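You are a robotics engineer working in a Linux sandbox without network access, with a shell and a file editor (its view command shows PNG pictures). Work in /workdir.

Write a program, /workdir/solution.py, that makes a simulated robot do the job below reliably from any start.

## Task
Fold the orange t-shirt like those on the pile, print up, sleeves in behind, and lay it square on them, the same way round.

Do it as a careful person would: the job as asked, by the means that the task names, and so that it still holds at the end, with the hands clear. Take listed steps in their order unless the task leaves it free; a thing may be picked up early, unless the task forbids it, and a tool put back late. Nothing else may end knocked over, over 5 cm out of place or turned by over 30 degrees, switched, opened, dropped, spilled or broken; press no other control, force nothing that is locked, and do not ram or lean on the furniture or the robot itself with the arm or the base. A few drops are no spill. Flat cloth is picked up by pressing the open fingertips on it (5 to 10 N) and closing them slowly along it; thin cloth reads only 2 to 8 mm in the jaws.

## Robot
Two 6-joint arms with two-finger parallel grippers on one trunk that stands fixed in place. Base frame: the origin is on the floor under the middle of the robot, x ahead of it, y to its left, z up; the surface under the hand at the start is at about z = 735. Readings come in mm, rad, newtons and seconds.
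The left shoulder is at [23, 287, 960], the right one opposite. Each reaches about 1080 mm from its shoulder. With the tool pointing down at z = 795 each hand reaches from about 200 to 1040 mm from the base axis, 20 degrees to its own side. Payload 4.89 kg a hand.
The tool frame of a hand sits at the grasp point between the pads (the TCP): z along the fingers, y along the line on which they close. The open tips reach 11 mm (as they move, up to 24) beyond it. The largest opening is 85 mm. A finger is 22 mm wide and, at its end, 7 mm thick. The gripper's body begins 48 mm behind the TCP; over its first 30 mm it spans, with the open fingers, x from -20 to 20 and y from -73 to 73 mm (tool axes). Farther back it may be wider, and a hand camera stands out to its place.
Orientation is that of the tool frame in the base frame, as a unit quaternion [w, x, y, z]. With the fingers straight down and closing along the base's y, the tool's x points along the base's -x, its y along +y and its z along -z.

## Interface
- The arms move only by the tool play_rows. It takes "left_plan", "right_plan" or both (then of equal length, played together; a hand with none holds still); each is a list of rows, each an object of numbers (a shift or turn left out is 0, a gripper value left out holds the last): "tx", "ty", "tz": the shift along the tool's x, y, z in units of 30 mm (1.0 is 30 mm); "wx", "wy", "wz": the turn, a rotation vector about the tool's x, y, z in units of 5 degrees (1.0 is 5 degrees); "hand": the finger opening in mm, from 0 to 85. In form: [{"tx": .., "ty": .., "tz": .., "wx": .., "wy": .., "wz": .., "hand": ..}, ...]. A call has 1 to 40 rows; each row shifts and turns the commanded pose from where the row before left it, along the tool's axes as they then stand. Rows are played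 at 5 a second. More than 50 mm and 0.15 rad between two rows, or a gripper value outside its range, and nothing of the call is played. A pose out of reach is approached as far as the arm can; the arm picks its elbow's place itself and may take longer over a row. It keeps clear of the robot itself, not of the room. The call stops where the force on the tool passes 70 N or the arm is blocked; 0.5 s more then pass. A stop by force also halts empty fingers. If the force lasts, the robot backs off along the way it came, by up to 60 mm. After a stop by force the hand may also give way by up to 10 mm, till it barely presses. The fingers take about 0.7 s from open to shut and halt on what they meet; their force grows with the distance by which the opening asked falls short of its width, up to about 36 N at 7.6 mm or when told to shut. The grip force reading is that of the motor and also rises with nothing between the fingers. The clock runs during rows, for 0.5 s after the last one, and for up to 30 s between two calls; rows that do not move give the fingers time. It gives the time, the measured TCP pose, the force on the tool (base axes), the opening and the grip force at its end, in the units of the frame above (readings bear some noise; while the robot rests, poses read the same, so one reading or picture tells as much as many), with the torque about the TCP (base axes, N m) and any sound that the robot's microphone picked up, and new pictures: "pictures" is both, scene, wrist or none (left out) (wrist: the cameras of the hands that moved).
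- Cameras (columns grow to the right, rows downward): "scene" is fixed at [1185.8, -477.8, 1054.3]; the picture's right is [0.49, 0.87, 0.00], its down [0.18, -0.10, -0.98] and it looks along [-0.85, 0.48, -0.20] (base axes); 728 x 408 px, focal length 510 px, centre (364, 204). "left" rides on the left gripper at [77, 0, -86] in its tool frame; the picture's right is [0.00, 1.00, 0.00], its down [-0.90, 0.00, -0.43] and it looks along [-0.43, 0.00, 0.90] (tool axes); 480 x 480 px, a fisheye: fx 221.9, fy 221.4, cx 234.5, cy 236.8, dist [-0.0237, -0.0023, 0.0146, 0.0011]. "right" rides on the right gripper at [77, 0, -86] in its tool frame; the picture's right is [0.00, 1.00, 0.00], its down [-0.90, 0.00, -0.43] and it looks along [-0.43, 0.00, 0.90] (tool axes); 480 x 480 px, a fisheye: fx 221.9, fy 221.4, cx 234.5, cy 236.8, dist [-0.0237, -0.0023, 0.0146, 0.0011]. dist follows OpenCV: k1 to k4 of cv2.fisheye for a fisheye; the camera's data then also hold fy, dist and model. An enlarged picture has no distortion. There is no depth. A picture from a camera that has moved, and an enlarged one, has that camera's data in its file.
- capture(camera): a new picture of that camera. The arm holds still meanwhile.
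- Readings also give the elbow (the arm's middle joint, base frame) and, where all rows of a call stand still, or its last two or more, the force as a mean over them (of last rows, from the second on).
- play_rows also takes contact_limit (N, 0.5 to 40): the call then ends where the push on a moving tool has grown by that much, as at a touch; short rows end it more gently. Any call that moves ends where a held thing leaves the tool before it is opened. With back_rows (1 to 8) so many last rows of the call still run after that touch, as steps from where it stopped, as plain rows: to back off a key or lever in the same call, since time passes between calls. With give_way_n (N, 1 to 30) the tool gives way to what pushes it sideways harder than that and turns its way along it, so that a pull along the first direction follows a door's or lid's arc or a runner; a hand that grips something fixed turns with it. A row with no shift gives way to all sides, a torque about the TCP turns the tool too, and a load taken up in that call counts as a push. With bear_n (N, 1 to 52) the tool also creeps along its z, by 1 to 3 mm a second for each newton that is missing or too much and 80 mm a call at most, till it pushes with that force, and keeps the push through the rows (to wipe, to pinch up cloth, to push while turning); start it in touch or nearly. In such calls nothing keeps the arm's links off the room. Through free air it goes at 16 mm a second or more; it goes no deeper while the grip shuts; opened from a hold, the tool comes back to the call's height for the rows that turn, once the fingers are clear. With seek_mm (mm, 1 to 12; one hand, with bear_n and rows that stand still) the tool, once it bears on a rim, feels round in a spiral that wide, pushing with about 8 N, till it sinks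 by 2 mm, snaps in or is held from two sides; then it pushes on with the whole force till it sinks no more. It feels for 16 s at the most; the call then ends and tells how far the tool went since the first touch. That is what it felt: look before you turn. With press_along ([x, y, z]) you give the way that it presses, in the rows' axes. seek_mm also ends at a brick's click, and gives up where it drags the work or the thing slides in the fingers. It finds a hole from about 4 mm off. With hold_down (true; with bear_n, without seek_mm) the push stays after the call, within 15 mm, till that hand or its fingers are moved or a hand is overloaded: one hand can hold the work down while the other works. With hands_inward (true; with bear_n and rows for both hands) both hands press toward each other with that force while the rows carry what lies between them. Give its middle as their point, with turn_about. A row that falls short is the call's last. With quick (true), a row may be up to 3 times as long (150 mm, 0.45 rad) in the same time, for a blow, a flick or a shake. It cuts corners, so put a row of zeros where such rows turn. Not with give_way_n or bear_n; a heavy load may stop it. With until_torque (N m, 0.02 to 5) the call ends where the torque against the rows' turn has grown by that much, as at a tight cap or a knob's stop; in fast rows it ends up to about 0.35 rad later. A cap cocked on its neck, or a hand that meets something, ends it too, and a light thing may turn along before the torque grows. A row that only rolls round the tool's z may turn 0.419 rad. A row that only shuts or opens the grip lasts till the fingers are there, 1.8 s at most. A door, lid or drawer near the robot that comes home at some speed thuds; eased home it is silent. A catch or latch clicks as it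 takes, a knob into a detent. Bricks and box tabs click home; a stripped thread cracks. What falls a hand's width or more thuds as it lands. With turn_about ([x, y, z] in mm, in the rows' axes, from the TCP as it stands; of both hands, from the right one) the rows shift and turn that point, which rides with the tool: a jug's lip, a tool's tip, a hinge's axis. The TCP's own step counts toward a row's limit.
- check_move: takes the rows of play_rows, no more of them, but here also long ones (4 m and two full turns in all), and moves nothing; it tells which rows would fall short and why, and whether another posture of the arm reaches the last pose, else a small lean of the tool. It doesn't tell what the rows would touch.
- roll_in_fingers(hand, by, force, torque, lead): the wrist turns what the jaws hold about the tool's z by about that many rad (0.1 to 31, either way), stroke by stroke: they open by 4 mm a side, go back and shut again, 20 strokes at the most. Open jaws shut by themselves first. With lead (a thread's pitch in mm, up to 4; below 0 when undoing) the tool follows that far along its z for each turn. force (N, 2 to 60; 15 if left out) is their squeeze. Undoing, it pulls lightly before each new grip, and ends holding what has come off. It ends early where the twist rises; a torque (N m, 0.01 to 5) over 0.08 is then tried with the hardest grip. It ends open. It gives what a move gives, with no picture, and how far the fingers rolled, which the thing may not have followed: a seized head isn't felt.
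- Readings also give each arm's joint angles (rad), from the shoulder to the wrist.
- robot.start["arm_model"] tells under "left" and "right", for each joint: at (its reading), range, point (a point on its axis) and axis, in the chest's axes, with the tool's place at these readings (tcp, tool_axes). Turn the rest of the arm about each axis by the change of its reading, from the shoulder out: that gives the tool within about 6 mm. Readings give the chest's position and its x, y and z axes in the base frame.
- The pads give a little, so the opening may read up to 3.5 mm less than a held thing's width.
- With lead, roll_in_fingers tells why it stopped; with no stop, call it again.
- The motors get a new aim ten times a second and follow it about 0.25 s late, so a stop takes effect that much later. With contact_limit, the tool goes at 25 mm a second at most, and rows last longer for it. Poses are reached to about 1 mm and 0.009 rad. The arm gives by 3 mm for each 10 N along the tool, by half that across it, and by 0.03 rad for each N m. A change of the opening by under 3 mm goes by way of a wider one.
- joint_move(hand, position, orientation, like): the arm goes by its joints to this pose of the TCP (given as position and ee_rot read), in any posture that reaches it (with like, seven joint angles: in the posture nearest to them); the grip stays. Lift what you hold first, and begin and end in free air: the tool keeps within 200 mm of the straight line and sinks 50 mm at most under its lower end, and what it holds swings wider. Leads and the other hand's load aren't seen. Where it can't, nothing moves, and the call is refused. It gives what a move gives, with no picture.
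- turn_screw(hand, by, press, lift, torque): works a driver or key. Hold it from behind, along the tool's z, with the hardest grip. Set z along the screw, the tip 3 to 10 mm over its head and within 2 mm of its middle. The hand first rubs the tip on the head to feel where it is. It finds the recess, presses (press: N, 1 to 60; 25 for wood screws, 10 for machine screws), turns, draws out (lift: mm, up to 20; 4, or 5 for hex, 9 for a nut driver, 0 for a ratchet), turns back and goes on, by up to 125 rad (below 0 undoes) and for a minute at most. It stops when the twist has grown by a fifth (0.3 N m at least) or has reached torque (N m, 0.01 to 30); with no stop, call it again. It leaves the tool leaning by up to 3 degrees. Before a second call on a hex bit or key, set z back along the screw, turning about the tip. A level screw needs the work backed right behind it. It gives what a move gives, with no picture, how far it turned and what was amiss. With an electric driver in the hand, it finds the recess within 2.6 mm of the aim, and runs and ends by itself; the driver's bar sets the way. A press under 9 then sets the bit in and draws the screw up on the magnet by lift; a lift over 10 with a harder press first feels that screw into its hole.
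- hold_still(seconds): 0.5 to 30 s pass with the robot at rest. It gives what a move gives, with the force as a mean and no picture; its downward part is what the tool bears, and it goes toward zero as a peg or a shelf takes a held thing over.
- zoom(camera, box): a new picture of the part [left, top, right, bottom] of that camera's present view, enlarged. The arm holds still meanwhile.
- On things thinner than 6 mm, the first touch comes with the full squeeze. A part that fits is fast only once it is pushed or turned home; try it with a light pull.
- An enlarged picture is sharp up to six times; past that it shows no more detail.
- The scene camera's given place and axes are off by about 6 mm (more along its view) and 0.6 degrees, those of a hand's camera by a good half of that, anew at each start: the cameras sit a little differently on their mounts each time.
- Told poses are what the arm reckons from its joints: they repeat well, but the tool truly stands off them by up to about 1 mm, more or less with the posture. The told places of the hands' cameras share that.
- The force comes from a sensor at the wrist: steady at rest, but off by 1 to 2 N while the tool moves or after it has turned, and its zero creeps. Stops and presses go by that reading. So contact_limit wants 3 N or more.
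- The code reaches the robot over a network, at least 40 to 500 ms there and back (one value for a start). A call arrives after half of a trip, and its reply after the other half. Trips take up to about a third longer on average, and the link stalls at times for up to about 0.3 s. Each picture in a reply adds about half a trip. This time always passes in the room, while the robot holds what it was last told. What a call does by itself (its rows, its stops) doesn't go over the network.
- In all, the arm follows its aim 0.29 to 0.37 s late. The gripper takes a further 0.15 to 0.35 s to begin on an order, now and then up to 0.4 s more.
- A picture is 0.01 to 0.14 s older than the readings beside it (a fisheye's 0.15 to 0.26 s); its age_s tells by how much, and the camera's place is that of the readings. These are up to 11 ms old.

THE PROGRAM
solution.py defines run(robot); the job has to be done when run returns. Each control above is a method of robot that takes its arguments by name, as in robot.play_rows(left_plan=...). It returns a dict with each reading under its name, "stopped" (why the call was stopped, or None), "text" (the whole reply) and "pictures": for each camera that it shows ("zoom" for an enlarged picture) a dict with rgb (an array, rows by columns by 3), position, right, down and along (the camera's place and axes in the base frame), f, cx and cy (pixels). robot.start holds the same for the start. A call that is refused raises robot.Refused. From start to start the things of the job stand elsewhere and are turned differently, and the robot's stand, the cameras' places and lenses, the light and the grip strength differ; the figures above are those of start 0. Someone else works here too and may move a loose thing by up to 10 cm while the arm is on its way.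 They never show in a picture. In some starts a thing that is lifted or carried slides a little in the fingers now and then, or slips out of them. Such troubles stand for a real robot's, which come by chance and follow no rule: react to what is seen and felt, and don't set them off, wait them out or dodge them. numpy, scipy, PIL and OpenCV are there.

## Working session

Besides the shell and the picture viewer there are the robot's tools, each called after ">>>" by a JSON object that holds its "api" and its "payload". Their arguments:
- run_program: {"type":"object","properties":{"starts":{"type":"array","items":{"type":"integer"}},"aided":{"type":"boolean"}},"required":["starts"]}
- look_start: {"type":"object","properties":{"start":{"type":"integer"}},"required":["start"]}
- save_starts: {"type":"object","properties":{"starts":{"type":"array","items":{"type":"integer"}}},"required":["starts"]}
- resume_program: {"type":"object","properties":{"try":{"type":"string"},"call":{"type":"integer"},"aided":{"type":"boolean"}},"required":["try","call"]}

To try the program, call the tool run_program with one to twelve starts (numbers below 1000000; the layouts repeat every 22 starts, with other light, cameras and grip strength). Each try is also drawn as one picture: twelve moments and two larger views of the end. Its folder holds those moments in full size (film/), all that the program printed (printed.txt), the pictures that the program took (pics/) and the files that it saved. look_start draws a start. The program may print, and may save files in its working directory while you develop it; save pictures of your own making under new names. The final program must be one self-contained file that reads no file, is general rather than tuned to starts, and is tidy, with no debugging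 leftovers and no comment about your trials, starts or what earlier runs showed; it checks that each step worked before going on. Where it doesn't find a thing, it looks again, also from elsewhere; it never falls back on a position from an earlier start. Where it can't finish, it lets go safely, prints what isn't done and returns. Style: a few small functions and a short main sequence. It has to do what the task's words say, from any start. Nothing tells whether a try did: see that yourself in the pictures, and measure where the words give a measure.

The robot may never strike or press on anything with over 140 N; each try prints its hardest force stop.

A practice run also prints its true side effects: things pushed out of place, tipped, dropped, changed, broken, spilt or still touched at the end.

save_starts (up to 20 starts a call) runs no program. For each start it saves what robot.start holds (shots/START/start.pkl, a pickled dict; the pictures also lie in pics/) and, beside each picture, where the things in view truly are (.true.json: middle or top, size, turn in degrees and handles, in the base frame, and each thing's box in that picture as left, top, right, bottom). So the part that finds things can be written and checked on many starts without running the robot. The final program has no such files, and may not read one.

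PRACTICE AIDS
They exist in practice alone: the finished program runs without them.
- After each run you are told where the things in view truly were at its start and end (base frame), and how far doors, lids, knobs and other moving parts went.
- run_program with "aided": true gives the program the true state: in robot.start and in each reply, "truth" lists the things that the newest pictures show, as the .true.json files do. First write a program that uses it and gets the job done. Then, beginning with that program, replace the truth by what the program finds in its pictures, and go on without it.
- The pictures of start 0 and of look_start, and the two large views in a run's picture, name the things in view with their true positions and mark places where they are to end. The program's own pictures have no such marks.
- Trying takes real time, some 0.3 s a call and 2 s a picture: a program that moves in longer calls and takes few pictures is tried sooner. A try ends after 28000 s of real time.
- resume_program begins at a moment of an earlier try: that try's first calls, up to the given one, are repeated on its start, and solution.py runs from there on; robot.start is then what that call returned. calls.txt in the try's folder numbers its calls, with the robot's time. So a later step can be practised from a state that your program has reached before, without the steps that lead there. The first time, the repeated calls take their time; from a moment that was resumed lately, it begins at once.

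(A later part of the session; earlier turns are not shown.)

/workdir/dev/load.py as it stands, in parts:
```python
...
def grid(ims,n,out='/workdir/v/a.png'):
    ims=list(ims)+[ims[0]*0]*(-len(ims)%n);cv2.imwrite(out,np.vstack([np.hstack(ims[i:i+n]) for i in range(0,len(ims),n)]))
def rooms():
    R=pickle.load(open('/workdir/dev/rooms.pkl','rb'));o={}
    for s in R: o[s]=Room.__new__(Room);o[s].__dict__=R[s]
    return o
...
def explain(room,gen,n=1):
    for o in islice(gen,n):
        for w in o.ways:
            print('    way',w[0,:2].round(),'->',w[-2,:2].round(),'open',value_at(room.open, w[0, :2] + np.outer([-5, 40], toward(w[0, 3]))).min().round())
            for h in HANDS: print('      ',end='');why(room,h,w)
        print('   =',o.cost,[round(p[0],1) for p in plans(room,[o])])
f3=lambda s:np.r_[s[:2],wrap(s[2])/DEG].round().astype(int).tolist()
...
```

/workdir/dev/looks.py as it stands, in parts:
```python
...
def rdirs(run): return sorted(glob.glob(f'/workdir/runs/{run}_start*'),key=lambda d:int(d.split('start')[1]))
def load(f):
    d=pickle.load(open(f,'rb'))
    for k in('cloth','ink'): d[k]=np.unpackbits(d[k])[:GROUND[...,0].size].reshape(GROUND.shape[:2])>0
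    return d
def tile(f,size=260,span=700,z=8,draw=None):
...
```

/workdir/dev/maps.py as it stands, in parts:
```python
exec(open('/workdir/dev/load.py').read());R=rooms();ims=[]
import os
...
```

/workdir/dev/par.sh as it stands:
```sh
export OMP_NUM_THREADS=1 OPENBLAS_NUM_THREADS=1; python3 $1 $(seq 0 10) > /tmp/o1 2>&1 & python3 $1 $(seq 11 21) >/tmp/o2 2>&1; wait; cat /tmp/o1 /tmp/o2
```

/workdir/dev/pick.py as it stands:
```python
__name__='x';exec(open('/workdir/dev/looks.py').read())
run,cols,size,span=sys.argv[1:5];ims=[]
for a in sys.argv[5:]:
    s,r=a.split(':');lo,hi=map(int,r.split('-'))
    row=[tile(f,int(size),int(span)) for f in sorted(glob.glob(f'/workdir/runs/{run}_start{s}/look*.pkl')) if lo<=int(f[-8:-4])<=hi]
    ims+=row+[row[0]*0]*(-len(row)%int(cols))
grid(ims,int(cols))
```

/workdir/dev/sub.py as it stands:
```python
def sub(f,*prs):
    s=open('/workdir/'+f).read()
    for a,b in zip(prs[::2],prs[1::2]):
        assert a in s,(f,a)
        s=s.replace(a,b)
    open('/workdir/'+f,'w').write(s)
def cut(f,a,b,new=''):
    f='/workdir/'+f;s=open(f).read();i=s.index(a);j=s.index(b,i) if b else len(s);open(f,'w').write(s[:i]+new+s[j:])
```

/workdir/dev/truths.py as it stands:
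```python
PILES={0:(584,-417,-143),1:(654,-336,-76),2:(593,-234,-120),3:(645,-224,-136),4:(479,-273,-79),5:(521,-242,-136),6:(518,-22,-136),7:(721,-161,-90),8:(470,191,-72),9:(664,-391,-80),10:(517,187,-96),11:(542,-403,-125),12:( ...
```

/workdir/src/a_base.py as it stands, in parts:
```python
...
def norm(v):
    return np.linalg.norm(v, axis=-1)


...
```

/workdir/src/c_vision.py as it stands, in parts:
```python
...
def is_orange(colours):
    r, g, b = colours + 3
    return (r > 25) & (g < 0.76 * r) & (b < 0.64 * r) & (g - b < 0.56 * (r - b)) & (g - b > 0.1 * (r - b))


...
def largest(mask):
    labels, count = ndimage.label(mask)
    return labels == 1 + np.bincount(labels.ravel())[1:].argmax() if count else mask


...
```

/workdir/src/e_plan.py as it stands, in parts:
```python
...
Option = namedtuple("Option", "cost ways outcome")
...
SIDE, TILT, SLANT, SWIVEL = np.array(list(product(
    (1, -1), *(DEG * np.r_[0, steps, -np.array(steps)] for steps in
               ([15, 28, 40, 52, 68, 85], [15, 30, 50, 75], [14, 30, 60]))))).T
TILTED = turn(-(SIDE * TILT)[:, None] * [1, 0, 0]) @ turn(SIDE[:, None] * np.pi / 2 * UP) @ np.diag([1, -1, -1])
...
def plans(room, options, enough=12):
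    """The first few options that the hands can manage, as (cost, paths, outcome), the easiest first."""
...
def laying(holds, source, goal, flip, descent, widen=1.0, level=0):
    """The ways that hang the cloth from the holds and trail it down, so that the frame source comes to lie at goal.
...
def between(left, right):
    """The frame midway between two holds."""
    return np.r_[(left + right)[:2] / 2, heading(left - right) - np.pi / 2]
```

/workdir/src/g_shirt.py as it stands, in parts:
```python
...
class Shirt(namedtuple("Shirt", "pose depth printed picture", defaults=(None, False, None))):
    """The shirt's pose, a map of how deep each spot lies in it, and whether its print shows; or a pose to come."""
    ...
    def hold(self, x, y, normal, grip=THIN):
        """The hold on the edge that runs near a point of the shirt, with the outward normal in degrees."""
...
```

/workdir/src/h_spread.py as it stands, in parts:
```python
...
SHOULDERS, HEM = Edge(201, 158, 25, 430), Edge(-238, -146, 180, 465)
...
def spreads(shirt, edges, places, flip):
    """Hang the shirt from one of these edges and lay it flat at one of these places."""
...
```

View /workdir/v/a.png

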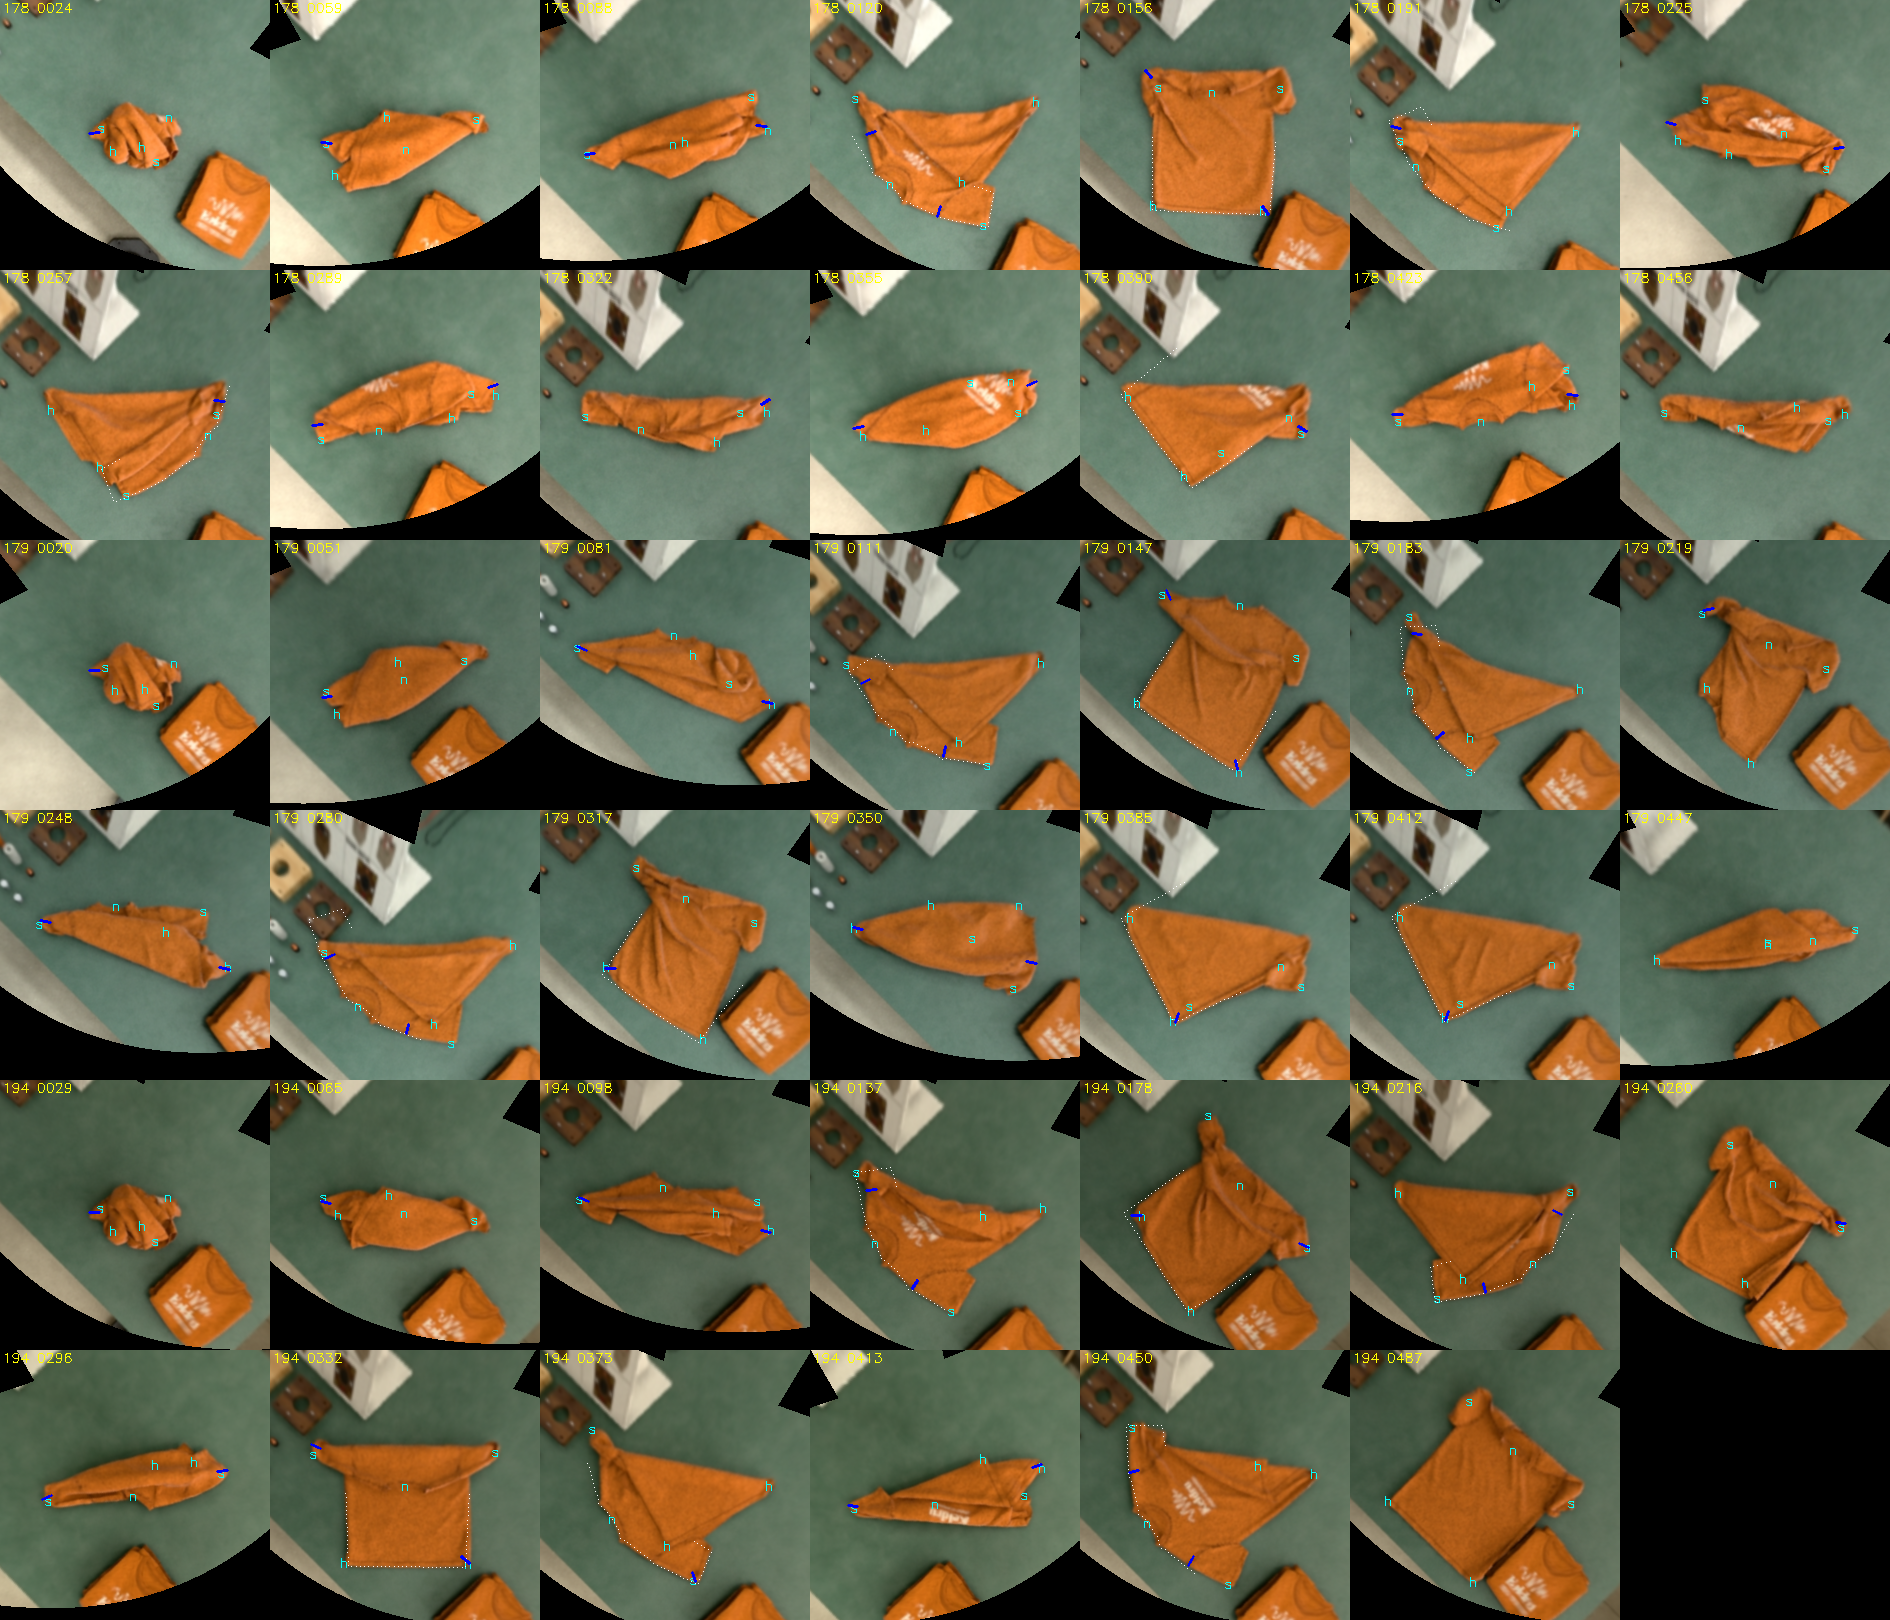

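```bash
cd /workdir && cat > /tmp/c1.py <<'E'
exec(open('/workdir/dev/load.py').read())
ims=[]
for s in (183,184,186,187,188,191):
    for f in sorted(glob.glob(f'runs/045_start{s}/carry*.png')):
        im=cv2.imread(f);m=is_orange(np.moveaxis(np.float32(im[...,::-1]),-1,0))&(im[...,2]>1.7*im[...,1]);m=largest(ndimage.binary_opening(m,iterations=2));y,x=np.argwhere(m).mean(0).astype(int)
        im=cv2.copyMakeBorder(im,200,200,200,200,0)[y+200-120:y+200+70,x+200-130:x+200+130];im=cv2.resize(im,None,fx=1.2,fy=1.2,interpolation=cv2.INTER_CUBIC);cv2.putText(im,str(s),(2,14),0,.5,(0,255,255));ims.append(im)
grid(ims,6)
E
python3 /tmp/c1.py; ls runs/036* runs/036*/pics | head -40
```

```text
runs/036_start42:
calls.txt
film
film.png
log.txt
look0225.pkl
look0272.pkl
pics
printed.txt
side_top.png
side_z.png
solution.py

runs/036_start42/pics:
131_left.json
131_left.png
134_left.json
134_left.png
137_left.json
137_left.png
138_right.json
138_right.png
156_left.json
156_left.png
156_right.json
156_right.png
157_left.json
157_left.png
157_right.json
157_right.png
159_left.json
159_left.png
159_right.json
159_right.png
160_left.json
160_left.png
160_right.json
160_right.png
161_left.json
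161_left.png
```

View /workdir/v/a.png

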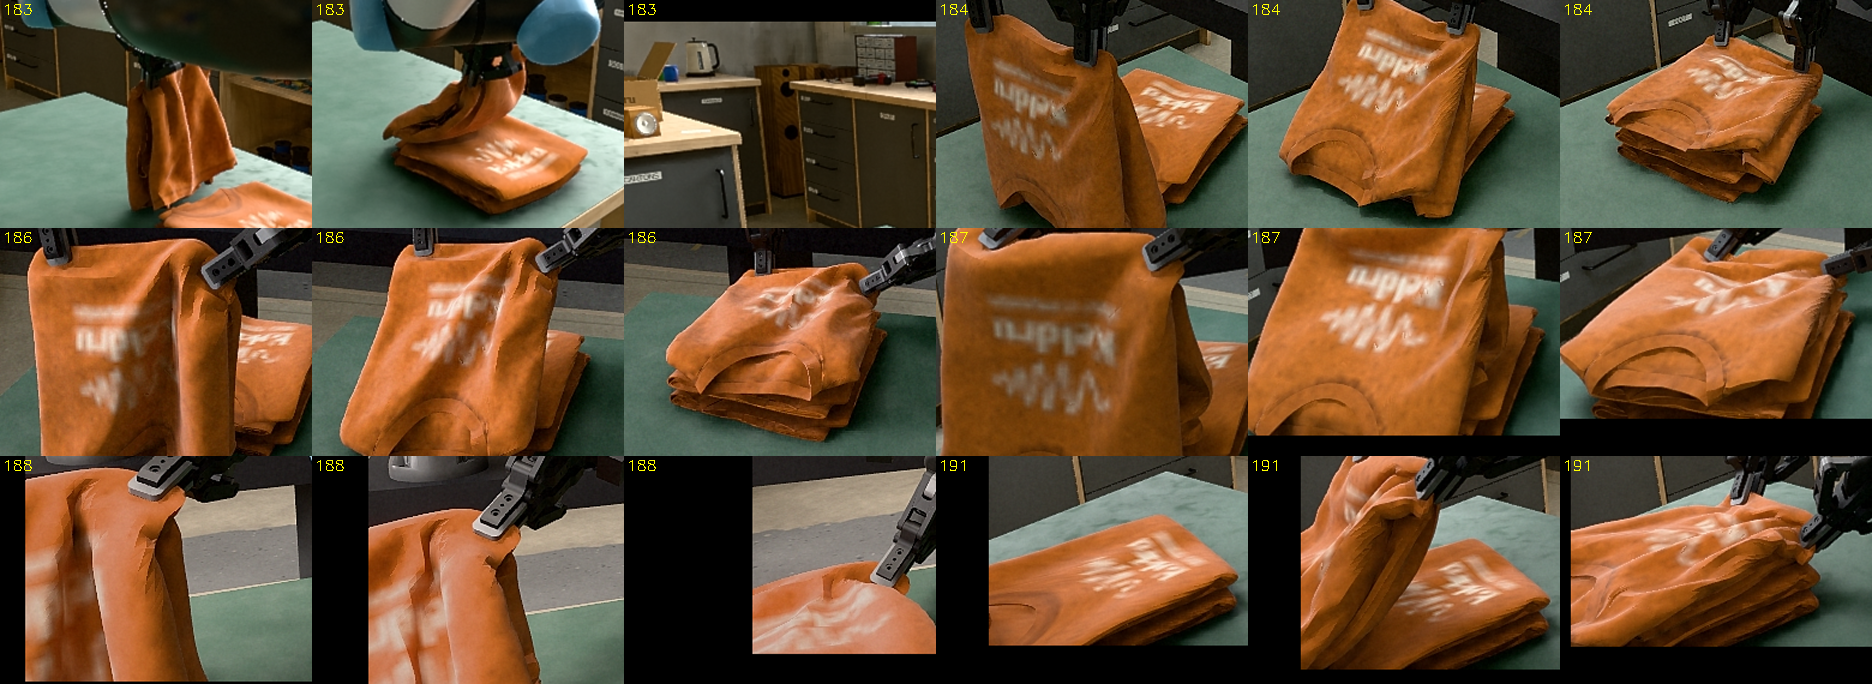

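```bash
cd /workdir && python3 dev/pick.py 045 8 240 740 176:133-660 195:133-480 197:119-545 191:101-491
```

```text
(no output)
```

View /workdir/v/a.png

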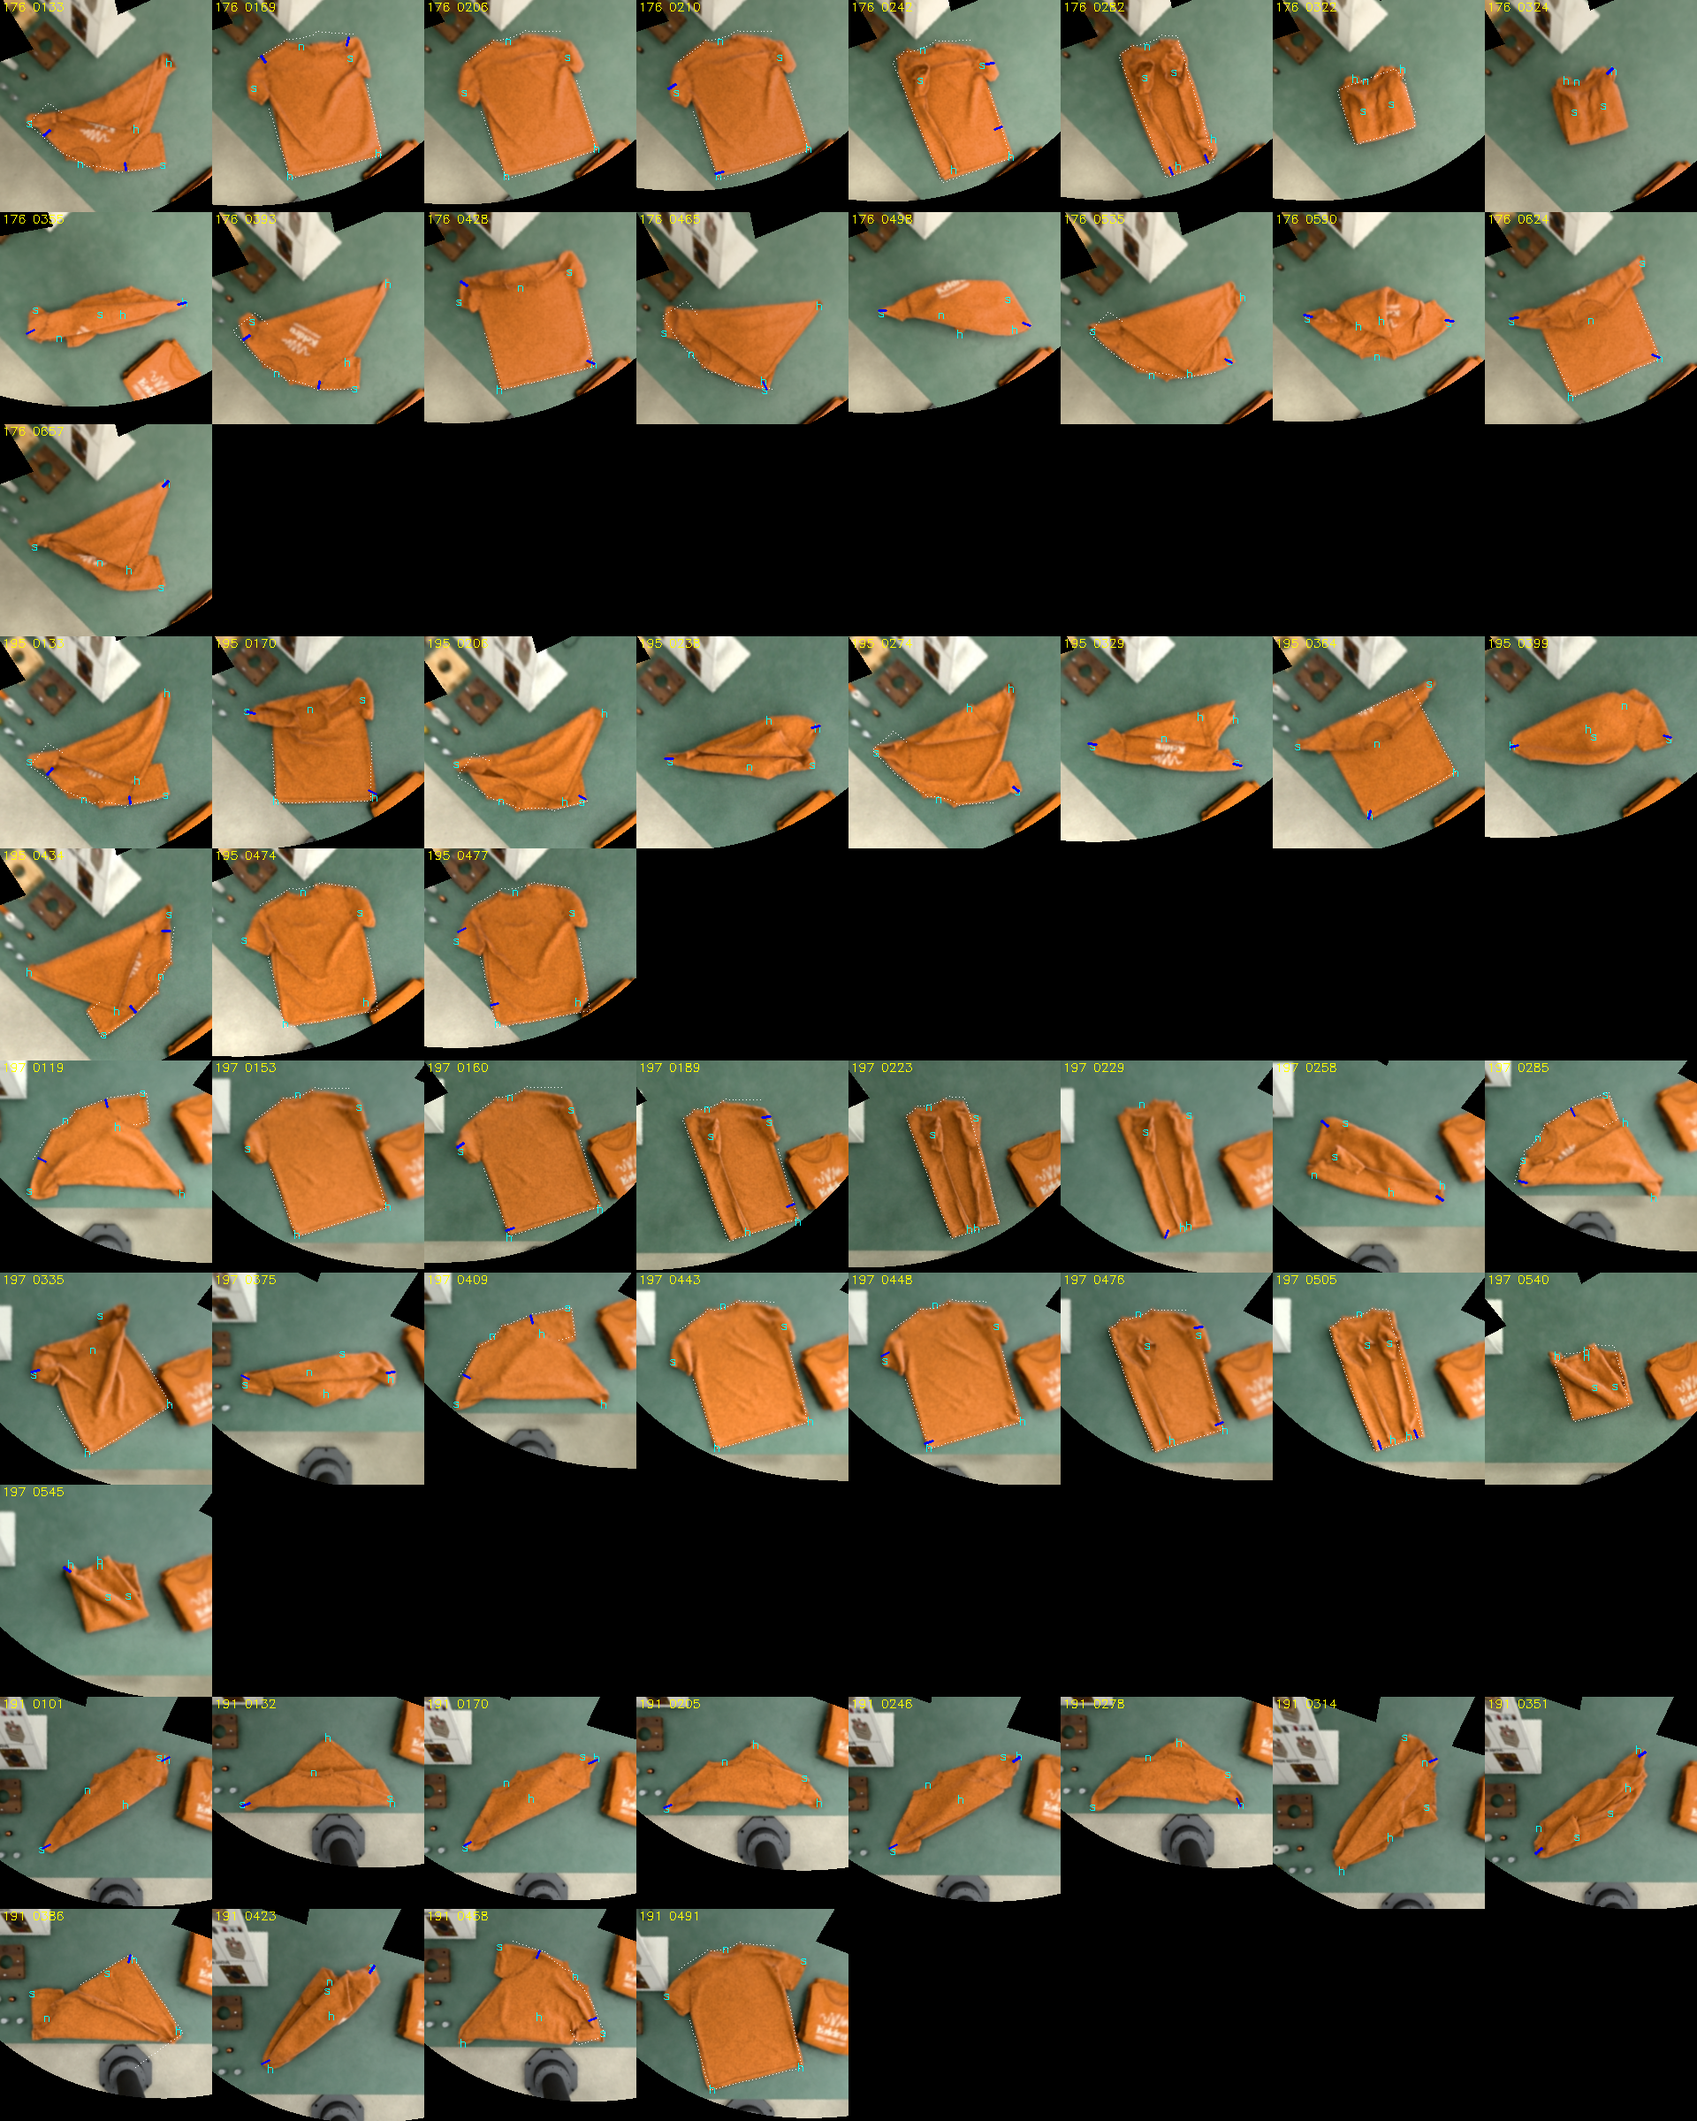

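```bash
cd /workdir && cat > /tmp/c2.py <<'E'
__name__='x';exec(open('/workdir/dev/looks.py').read());ims=[]
for run in ('043','044','045'):
  for D in rdirs(run):
    F=sorted(glob.glob(D+'/look*.pkl'))
    for f,g in zip(F,F[1:]):
        d=load(f)
        if not d['truth'] or len(d.get('ways',()))<2: continue
        W=list(d['ways'].values());P=np.array(d['truth']['own_corners'])[:2,:2]
        if W[0][:,2].max()>440 and all(norm(P-w[0,:2]).min()<90 for w in W): ims+=[tile(f,300,740),tile(g,300,740)]
grid(ims,6)
E
python3 /tmp/c2.py; cat > /tmp/c3.py <<'E'
exec(open('/workdir/dev/load.py').read());R=rooms()
for s in (0,11,16,2):
    r=R[s];P=r.places=pickle.load(open(f'/tmp/P{s}.pkl','rb'));print(s,f3(P[0][1]))
    explain(r,spreads(Shirt(P[0][1]),[HEM],P,False))
E
python3 /tmp/c3.py
```

```text
0 [850, -90, 12]
    way [ 674. -277.] -> [ 696. -276.] open 8.0
      left [19, 202, 157, 0, 0, 0, 100, 240, 120] False
      right [19, 240, 240, 100, 0, 0, 240, 240, 240] False
    way [613.   9.] -> [634.  17.] open -2.0
      left [78, 240, 240, 157, 0, 0, 240, 240, 240] False
      right [80, 240, 240, 30, 0, 0, 240, 240, 240] False
   = 15.165903996690222 []
11 [850, -130, 0]
    way [ 639. -276.] -> [ 661. -280.] open 24.0
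      left [37, 215, 139, 0, 0, 0, 66, 240, 177] False
      right [39, 240, 240, 157, 0, 0, 240, 240, 240] False
    way [639.  16.] -> [661.  20.] open 10.0
      left [79, 240, 240, 61, 0, 0, 240, 240, 240] False
      right [78, 240, 240, 38, 0, 0, 240, 240, 240] False
   = 12.69852440119998 []
16 [810, 30, -24]
    way [558. -18.] -> [576. -30.] open 12.0
      left [39, 240, 240, 60, 0, 0, 240, 240, 240] False
      right [37, 240, 240, 240, 133, 153, 240, 240, 240] True
    way [677. 249.] -> [698. 244.] open 11.0
      left [80, 240, 240, 94, 0, 0, 240, 240, 240] False
      right [33, 240, 240, 0, 0, 0, 240, 240, 232] False
   = 11.109802209227382 []
2 [890, 30, -6]
    way [665. -93.] -> [686. -99.] open 32.0
      left [45, 240, 240, 0, 0, 0, 240, 240, 240] False
      right [45, 240, 240, 95, 0, 0, 240, 240, 240] False
    way [695. 197.] -> [718. 199.] open -24.0
      left [0, 240, 240, 40, 0, 0, 240, 240, 240] False
      right [0, 229, 171, 0, 0, 0, 129, 240, 240] False
   = 19.47370721055334 []
```

View /workdir/v/a.png

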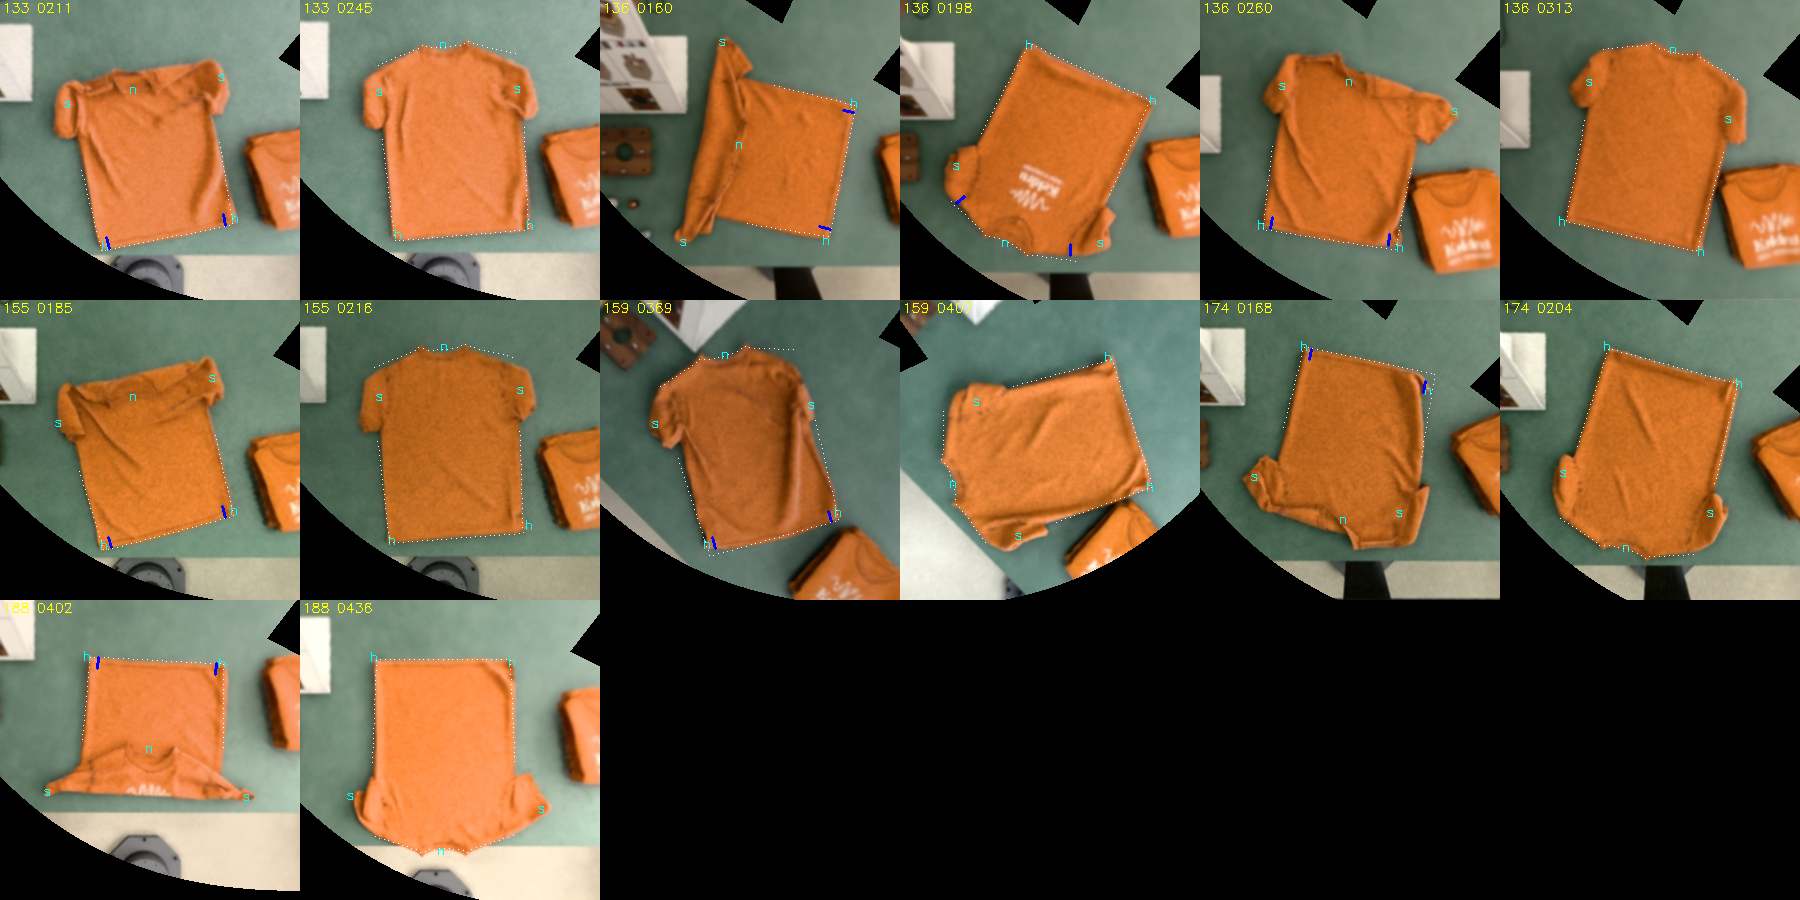

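```bash
cd /workdir && cp -r src /tmp/src045
python3 - <<'E'
exec(open('dev/sub.py').read())
sub('src/e_plan.py',"[15, 30, 50, 75], [14, 30, 60]","[15, 30, 50, 70, 86], [14, 30, 60]")
E
cat > /tmp/c4.py <<'E'
exec(open('/workdir/dev/load.py').read());R=rooms()
def spr(shirt,places,short,flip=False,y=146):
    for cost,site in places:
        holds, flat = ([s.hold(-238, -side * y, side * 180) for side in (1, -1)] for s in (shirt, Shirt(site)))
        D=[(500-short,455,0.8,1.9),(245,232,.5,1.3),(22,50,.4,1.3),(0,15,.4,1.3)]
        for ways in laying(holds, between(*holds), between(*flat), flip, D, 1.03): yield Option(cost,ways,site)
for s in map(int,sys.argv[1:]):
    r=R[s];P=r.places=pickle.load(open(f'/tmp/P{s}.pkl','rb'));o=[]
    for short in (0,25,50,75,100,150):
        c=plans(r,spr(Shirt(P[0][1]),P,short),4)
        if c: o.append(f'{short}:{c[0][0]:.0f}{f3(c[0][2])}')
        if c and c[0][2] is P[0][1]: break
    print(s,round(P[0][0]),f3(P[0][1]),*o,flush=True)
    if not o: explain(r,spr(Shirt(P[0][1]),P,100))
E
sh dev/par.sh /tmp/c4.py
```

```text
0 15 [850, -90, 12] 25:24[810, -110, 12] 50:21[850, -90, 6] 75:20[850, -90, 12]
1 3 [730, 10, 6] 0:4[730, 10, 6]
2 19 [890, 30, -6]
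    way [665. -93.] -> [ 686. -100.] open 32.0
      left [45, 240, 240, 152, 0, 0, 240, 240, 240] False
      right [45, 240, 240, 240, 157, 195, 240, 240, 240] True
    way [695. 197.] -> [718. 199.] open -24.0
      left [0, 240, 240, 240, 28, 60, 240, 240, 240] False
      right [0, 240, 240, 0, 0, 0, 187, 240, 240] False
   = 19.47370721055334 []
3 15 [850, 10, -18] 50:27[850, 50, -6] 75:22[830, 30, -18] 100:21[850, 10, -18]
4 1 [550, 70, 156] 0:2[550, 70, 156]
5 11 [770, -50, 108]
    way [ 974. -206.] -> [ 971. -183.] open 231.0
      left [0, 164, 240, 240, 240, 240, 240, 0, 0] False
      right [26, 240, 240, 240, 240, 240, 240, 240, 182] True
    way [ 696. -296.] -> [ 685. -276.] open 23.0
      left [0, 240, 240, 240, 240, 240, 240, 172, 38] False
      right [18, 240, 240, 240, 240, 240, 240, 240, 240] True
   = 10.649225184171623 []
6 8 [790, 150, 102] 0:14[770, 150, 108] 25:13[790, 150, 102]
7 15 [870, 110, -12] 50:17[830, 110, -6] 75:16[850, 130, -6] 100:16[870, 110, -12]
8 11 [750, 310, 96]
    way [917. 115.] -> [919. 138.] open 94.0
      left [34, 240, 240, 240, 240, 240, 240, 240, 193] True
      right [11, 152, 36, 0, 0, 0, 0, 160, 98] False
    way [627.  85.] -> [620. 106.] open 24.0
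      left [19, 240, 240, 240, 240, 240, 240, 240, 240] True
      right [16, 240, 240, 240, 166, 201, 240, 240, 240] True
   = 10.761697460279413 []
9 6 [710, -10, -72] 0:9[750, -50, 12] 25:9[750, -50, 12] 50:9[710, -10, -72]
10 14 [810, 250, 90]
    way [956.  39.] -> [960.  61.] open 75.0
      left [22, 240, 240, 240, 240, 240, 240, 196, 134] True
      right [11, 169, 49, 0, 0, 0, 0, 161, 106] False
    way [664.  39.] -> [660.  61.] open 36.0
      left [32, 240, 240, 240, 240, 240, 240, 240, 240] True
      right [30, 240, 240, 240, 133, 175, 240, 240, 240] True
   = 14.4346265312072 []
11 13 [850, -130, 0] 25:17[810, -130, 6] 50:15[830, -110, 6] 75:15[850, -90, 12] 100:15[850, -130, 0]
12 10 [830, 50, 0] 25:14[810, 50, 0] 50:11[830, 50, 0]
13 7 [770, -10, 96] 0:13[750, -50, 90] 25:12[770, -30, 96] 50:11[750, -10, 96] 75:11[750, -10, 96] 100:11[830, 50, 6] 150:10[830, 50, 6]
14 11 [810, 50, -24] 25:19[810, 70, -12] 50:17[790, 50, -18] 75:15[810, 50, -24]
15 11 [790, 110, 18] 25:33[770, 170, 90] 50:19[770, 150, 6] 75:15[790, 90, 18] 100:14[790, 110, 18]
16 11 [810, 30, -24] 25:18[830, 90, -6] 50:17[830, 90, -12] 75:14[810, 30, -24]
17 9 [770, -50, 108]
    way [ 974. -206.] -> [ 971. -183.] open 237.0
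      left [0, 164, 240, 240, 240, 240, 240, 0, 0] False
      right [26, 240, 240, 240, 240, 240, 240, 240, 182] True
    way [ 696. -296.] -> [ 685. -276.] open 20.0
      left [0, 240, 240, 240, 240, 240, 240, 172, 38] False
      right [18, 240, 240, 240, 240, 240, 240, 240, 240] True
   = 9.220822754400645 []
18 16 [810, 30, -42] 75:23[870, 110, -6] 100:20[810, 30, -42]
19 19 [890, -70, 12] 75:24[850, -70, 12] 100:24[850, -70, 12] 150:23[890, -70, 12]
20 0 [550, 30, 162] 0:1[530, 50, 168] 25:1[530, 50, 168] 50:1[530, 50, 168] 75:1[530, 50, 168] 100:1[530, 50, 168] 150:1[530, 50, 168]
21 12 [850, 10, 18] 50:22[830, 90, 0] 75:16[830, 50, 6] 100:14[850, 30, 12] 150:13[850, 10, 18]
```

```bash
cd /workdir && grep -h -E "fold_in_half|fold_side" runs/045*/log.txt | cut -c1-150; grep -h -B1 -A1 "! play" runs/045_start197/log.txt | cut -c1-400;  grep -B4 -m3 "! play" runs/045_start186/log.txt | cut -c1-420; grep -c "! play" runs/045_start186/log.txt; sed -n 95,135p runs/045_start187/calls.txt | cut -c1-150
```

```text
  fold_side t=211 cpu=36 cost=1.0 to [861, -127, 18] r[612, -60] tilt [0, 37] l[915, 106] tilt [15, 43]
  fold_side t=243 cpu=38 cost=12.3 to [854, -120, 20] l[787, -301] tilt [52, 45] r[1016, -271] tilt [15, 30]
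  fold_in_half t=282 cpu=41 cost=3.0 to [904, -110, 19] r[688, -254] tilt [15, 42] l[643, -130] tilt [28, 51]
  fold_side t=235 cpu=35 cost=3.9 to [846, 118, -8] l[998, 297] tilt [15, 43] r[682, 284] tilt [15, 45]
  fold_side t=268 cpu=39 cost=3.3 to [846, 127, -5] l[618, 1] tilt [28, 35] r[964, -55] tilt [28, 43]
  fold_in_half t=302 cpu=43 cost=2.1 to [891, 117, -5] r[626, 76] tilt [0, 40] l[646, 207] tilt [15, 28]
  fold_side t=270 cpu=37 cost=0.5 to [768, 305, 97] l[575, 414] tilt [0, 34] r[656, 74] tilt [15, 45]
  fold_side t=299 cpu=38 cost=2.6 to [765, 302, 98] l[935, 457] tilt [0, 34] r[947, 111] tilt [52, 45]
  fold_in_half t=329 cpu=40 cost=2.7 to [760, 350, 98] l[862, 102] tilt [0, 34] r[731, 83] tilt [28, 42]
  fold_side t=575 cpu=60 cost=1.1 to [811, 258, 90] l[617, 385] tilt [0, 34] r[661, 42] tilt [15, 45]
  fold_side t=605 cpu=62 cost=2.6 to [810, 256, 90] l[1032, 377] tilt [28, 43] r[952, 41] tilt [40, 45]
  fold_in_half t=636 cpu=64 cost=6.5 to [812, 301, 90] l[878, 46] tilt [15, 37] r[746, 42] tilt [40, 42]
  fold_side t=191 cpu=37 cost=2.5 to [859, -141, 3] r[637, -8] tilt [0, 37] l[979, 55] tilt [28, 47]
  fold_side t=227 cpu=38 cost=5.1 to [859, -139, 3] l[711, -288] tilt [15, 27] r[997, -323] tilt [15, 15]
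  fold_in_half t=262 cpu=41 cost=2.3 to [864, -143, 2] r[653, -217] tilt [0, 40] l[643, -85] tilt [15, 40]
  fold_side t=175 cpu=29 cost=0.8 to [847, 2, 6] r[618, 118] tilt [0, 37] l[957, 201] tilt [15, 33]
  fold_side t=206 cpu=31 cost=2.1 to [847, 1, 6] l[650, -176] tilt [0, 37] r[999, -151] tilt [15, 33]
  fold_in_half t=239 cpu=34 cost=2.1 to [892, 3, 6] l[634, 42] tilt [0, 28] r[646, -89] tilt [15, 40]
  fold_side t=440 cpu=55 cost=4.4 to [780, 24, -180] r[997, -119] tilt [28, 45] l[662, -203] tilt [15, 43]
  fold_side t=473 cpu=58 cost=2.6 to [781, 16, -179] r[655, 222] tilt [0, 34] l[995, 169] tilt [15, 29]
  fold_in_half t=503 cpu=59 cost=4.4 to [734, 14, -180] l[991, 81] tilt [28, 37] r[994, -51] tilt [40, 43]
  fold_side t=496 cpu=82 cost=0.9 to [817, 108, 13] l[884, 350] tilt [28, 43] r[573, 202] tilt [15, 35]
  fold_side t=526 cpu=85 cost=2.6 to [817, 112, 11] l[636, -84] tilt [0, 37] r[977, -89] tilt [15, 40]
  fold_in_half t=556 cpu=88 cost=2.5 to [781, 102, 11] l[594, 132] tilt [0, 16] r[633, 5] tilt [15, 28]
  fold_side t=478 cpu=74 cost=5.4 to [849, -74, 11] r[670, 39] tilt [0, 37] l[931, 154] tilt [0, 40]
    pose = persist(fold_side, arms, pose, sleeveless(outline(STRIP, FLAT)), -1)
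  File "solution.py", line 1165, in fold_side
  fold_side t=160 cpu=31 cost=0.6 to [864, -2, 18] r[614, 66] tilt [0, 37] l[912, 241] tilt [0, 33]
  fold_side t=189 cpu=33 cost=7.9 to [864, -5, 18] l[732, -198] tilt [15, 27] r[1043, -113] tilt [28, 40]
  fold_side t=449 cpu=75 cost=0.6 to [850, 7, 16] r[601, 87] tilt [0, 37] l[911, 240] tilt [0, 33]
  fold_side t=476 cpu=77 cost=4.9 to [848, 13, 18] r[1029, -119] tilt [28, 43] l[688, -192] tilt [15, 45]
  fold_in_half t=506 cpu=81 cost=2.5 to [814, 0, 18] l[628, 8] tilt [0, 34] r[667, -119] tilt [15, 28]
  fold_side t=189 cpu=33 cost=7.9 to [864, -5, 18] l[732, -198] tilt [15, 27] r[1043, -113] tilt [28, 40]
  ! play None ['left hand out of reach, approached as far as the arm can: row 31 (row 31: the arm would meet the other arm; short by 43.0 mm and 0.0 rad)'] [([724, -197, 982], [0.646, 1.038, 0.0, 0.478, 1.714, 1.74, 0.7], 85.2), ([1033, -117, 811], [0.154, 1.398, 0.0, 0.311, 2.194, 1.503, -0.126], 85.2)]
   pinched [3.6, 2.4]
   fit [797, 245, 88] mean/90/95/max [5, 15, 21, 26] 
   fit [795, 245, 89] mean/90/95/max [6, 17, 24, 32] 70
  edges [180, 25] False [795, 245, 89] 24
  unfold t=354 cpu=47 cost=17.9 to [810, 250, 90] l[943, 412] tilt [0, 36] r[656, 420] tilt [40, 41]
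  ! play None ['left hand out of reach, approached as far as the arm can: row 12 (row 12: the arm would meet the other arm; short by 17.0 mm and 0.0 rad)'] [([943, 413, 832], [-0.143, 1.138, 0.0, 0.6, 1.74, 1.571, -0.606], 85.3), ([642, 415, 810], [0.904, 1.398, 0.0, 0.424, 2.459, 1.885, -2.747], 85.3)]
  ! play None ['left hand out of reach, approached as far as the arm can: row 13 (row 13: the arm would meet the other arm; short by 17.0 mm and 0.0 rad)'] [([942, 412, 830], [-0.143, 1.143, 0.0, 0.588, 1.726, 1.571, -0.606], 85.3), ([642, 414, 808], [0.901, 1.391, 0.0, 0.44, 2.468, 1.873, -2.754], 85.3)]
  ! play None ['left hand out of reach, approached as far as the arm can: row 13 (row 13: the arm would meet the other arm; short by 9.0 mm and 0.0 rad)'] [([943, 412, 824], [-0.143, 1.145, 0.0, 0.604, 1.749, 1.571, -0.606], 85.3), ([642, 415, 808], [0.902, 1.4, 0.0, 0.424, 2.459, 1.881, -2.756], 85.3)]
15
95 279.4 s play_rows
96 280.7 s play_rows
97 282.1 s play_rows
98 285.0 s play_rows
99 290.4 s play_rows
100 292.3 s play_rows
101 293.8 s play_rows
102 300.8 s play_rows
103 301.2 s capture
104 305.5 s play_rows
105 306.0 s capture
106 343.1 s play_rows
107 343.5 s capture
108 344.2 s capture
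109 347.1 s play_rows
110 348.8 s play_rows
111 350.2 s play_rows
112 351.6 s play_rows
113 354.5 s play_rows
114 362.6 s play_rows
115 363.0 s capture
116 365.6 s play_rows
117 366.1 s capture
118 368.7 s play_rows
119 369.1 s capture
120 371.2 s play_rows
121 372.9 s play_rows
122 382.0 s play_rows
123 384.2 s play_rows
124 384.6 s capture
125 392.1 s play_rows
126 392.6 s zoom
```

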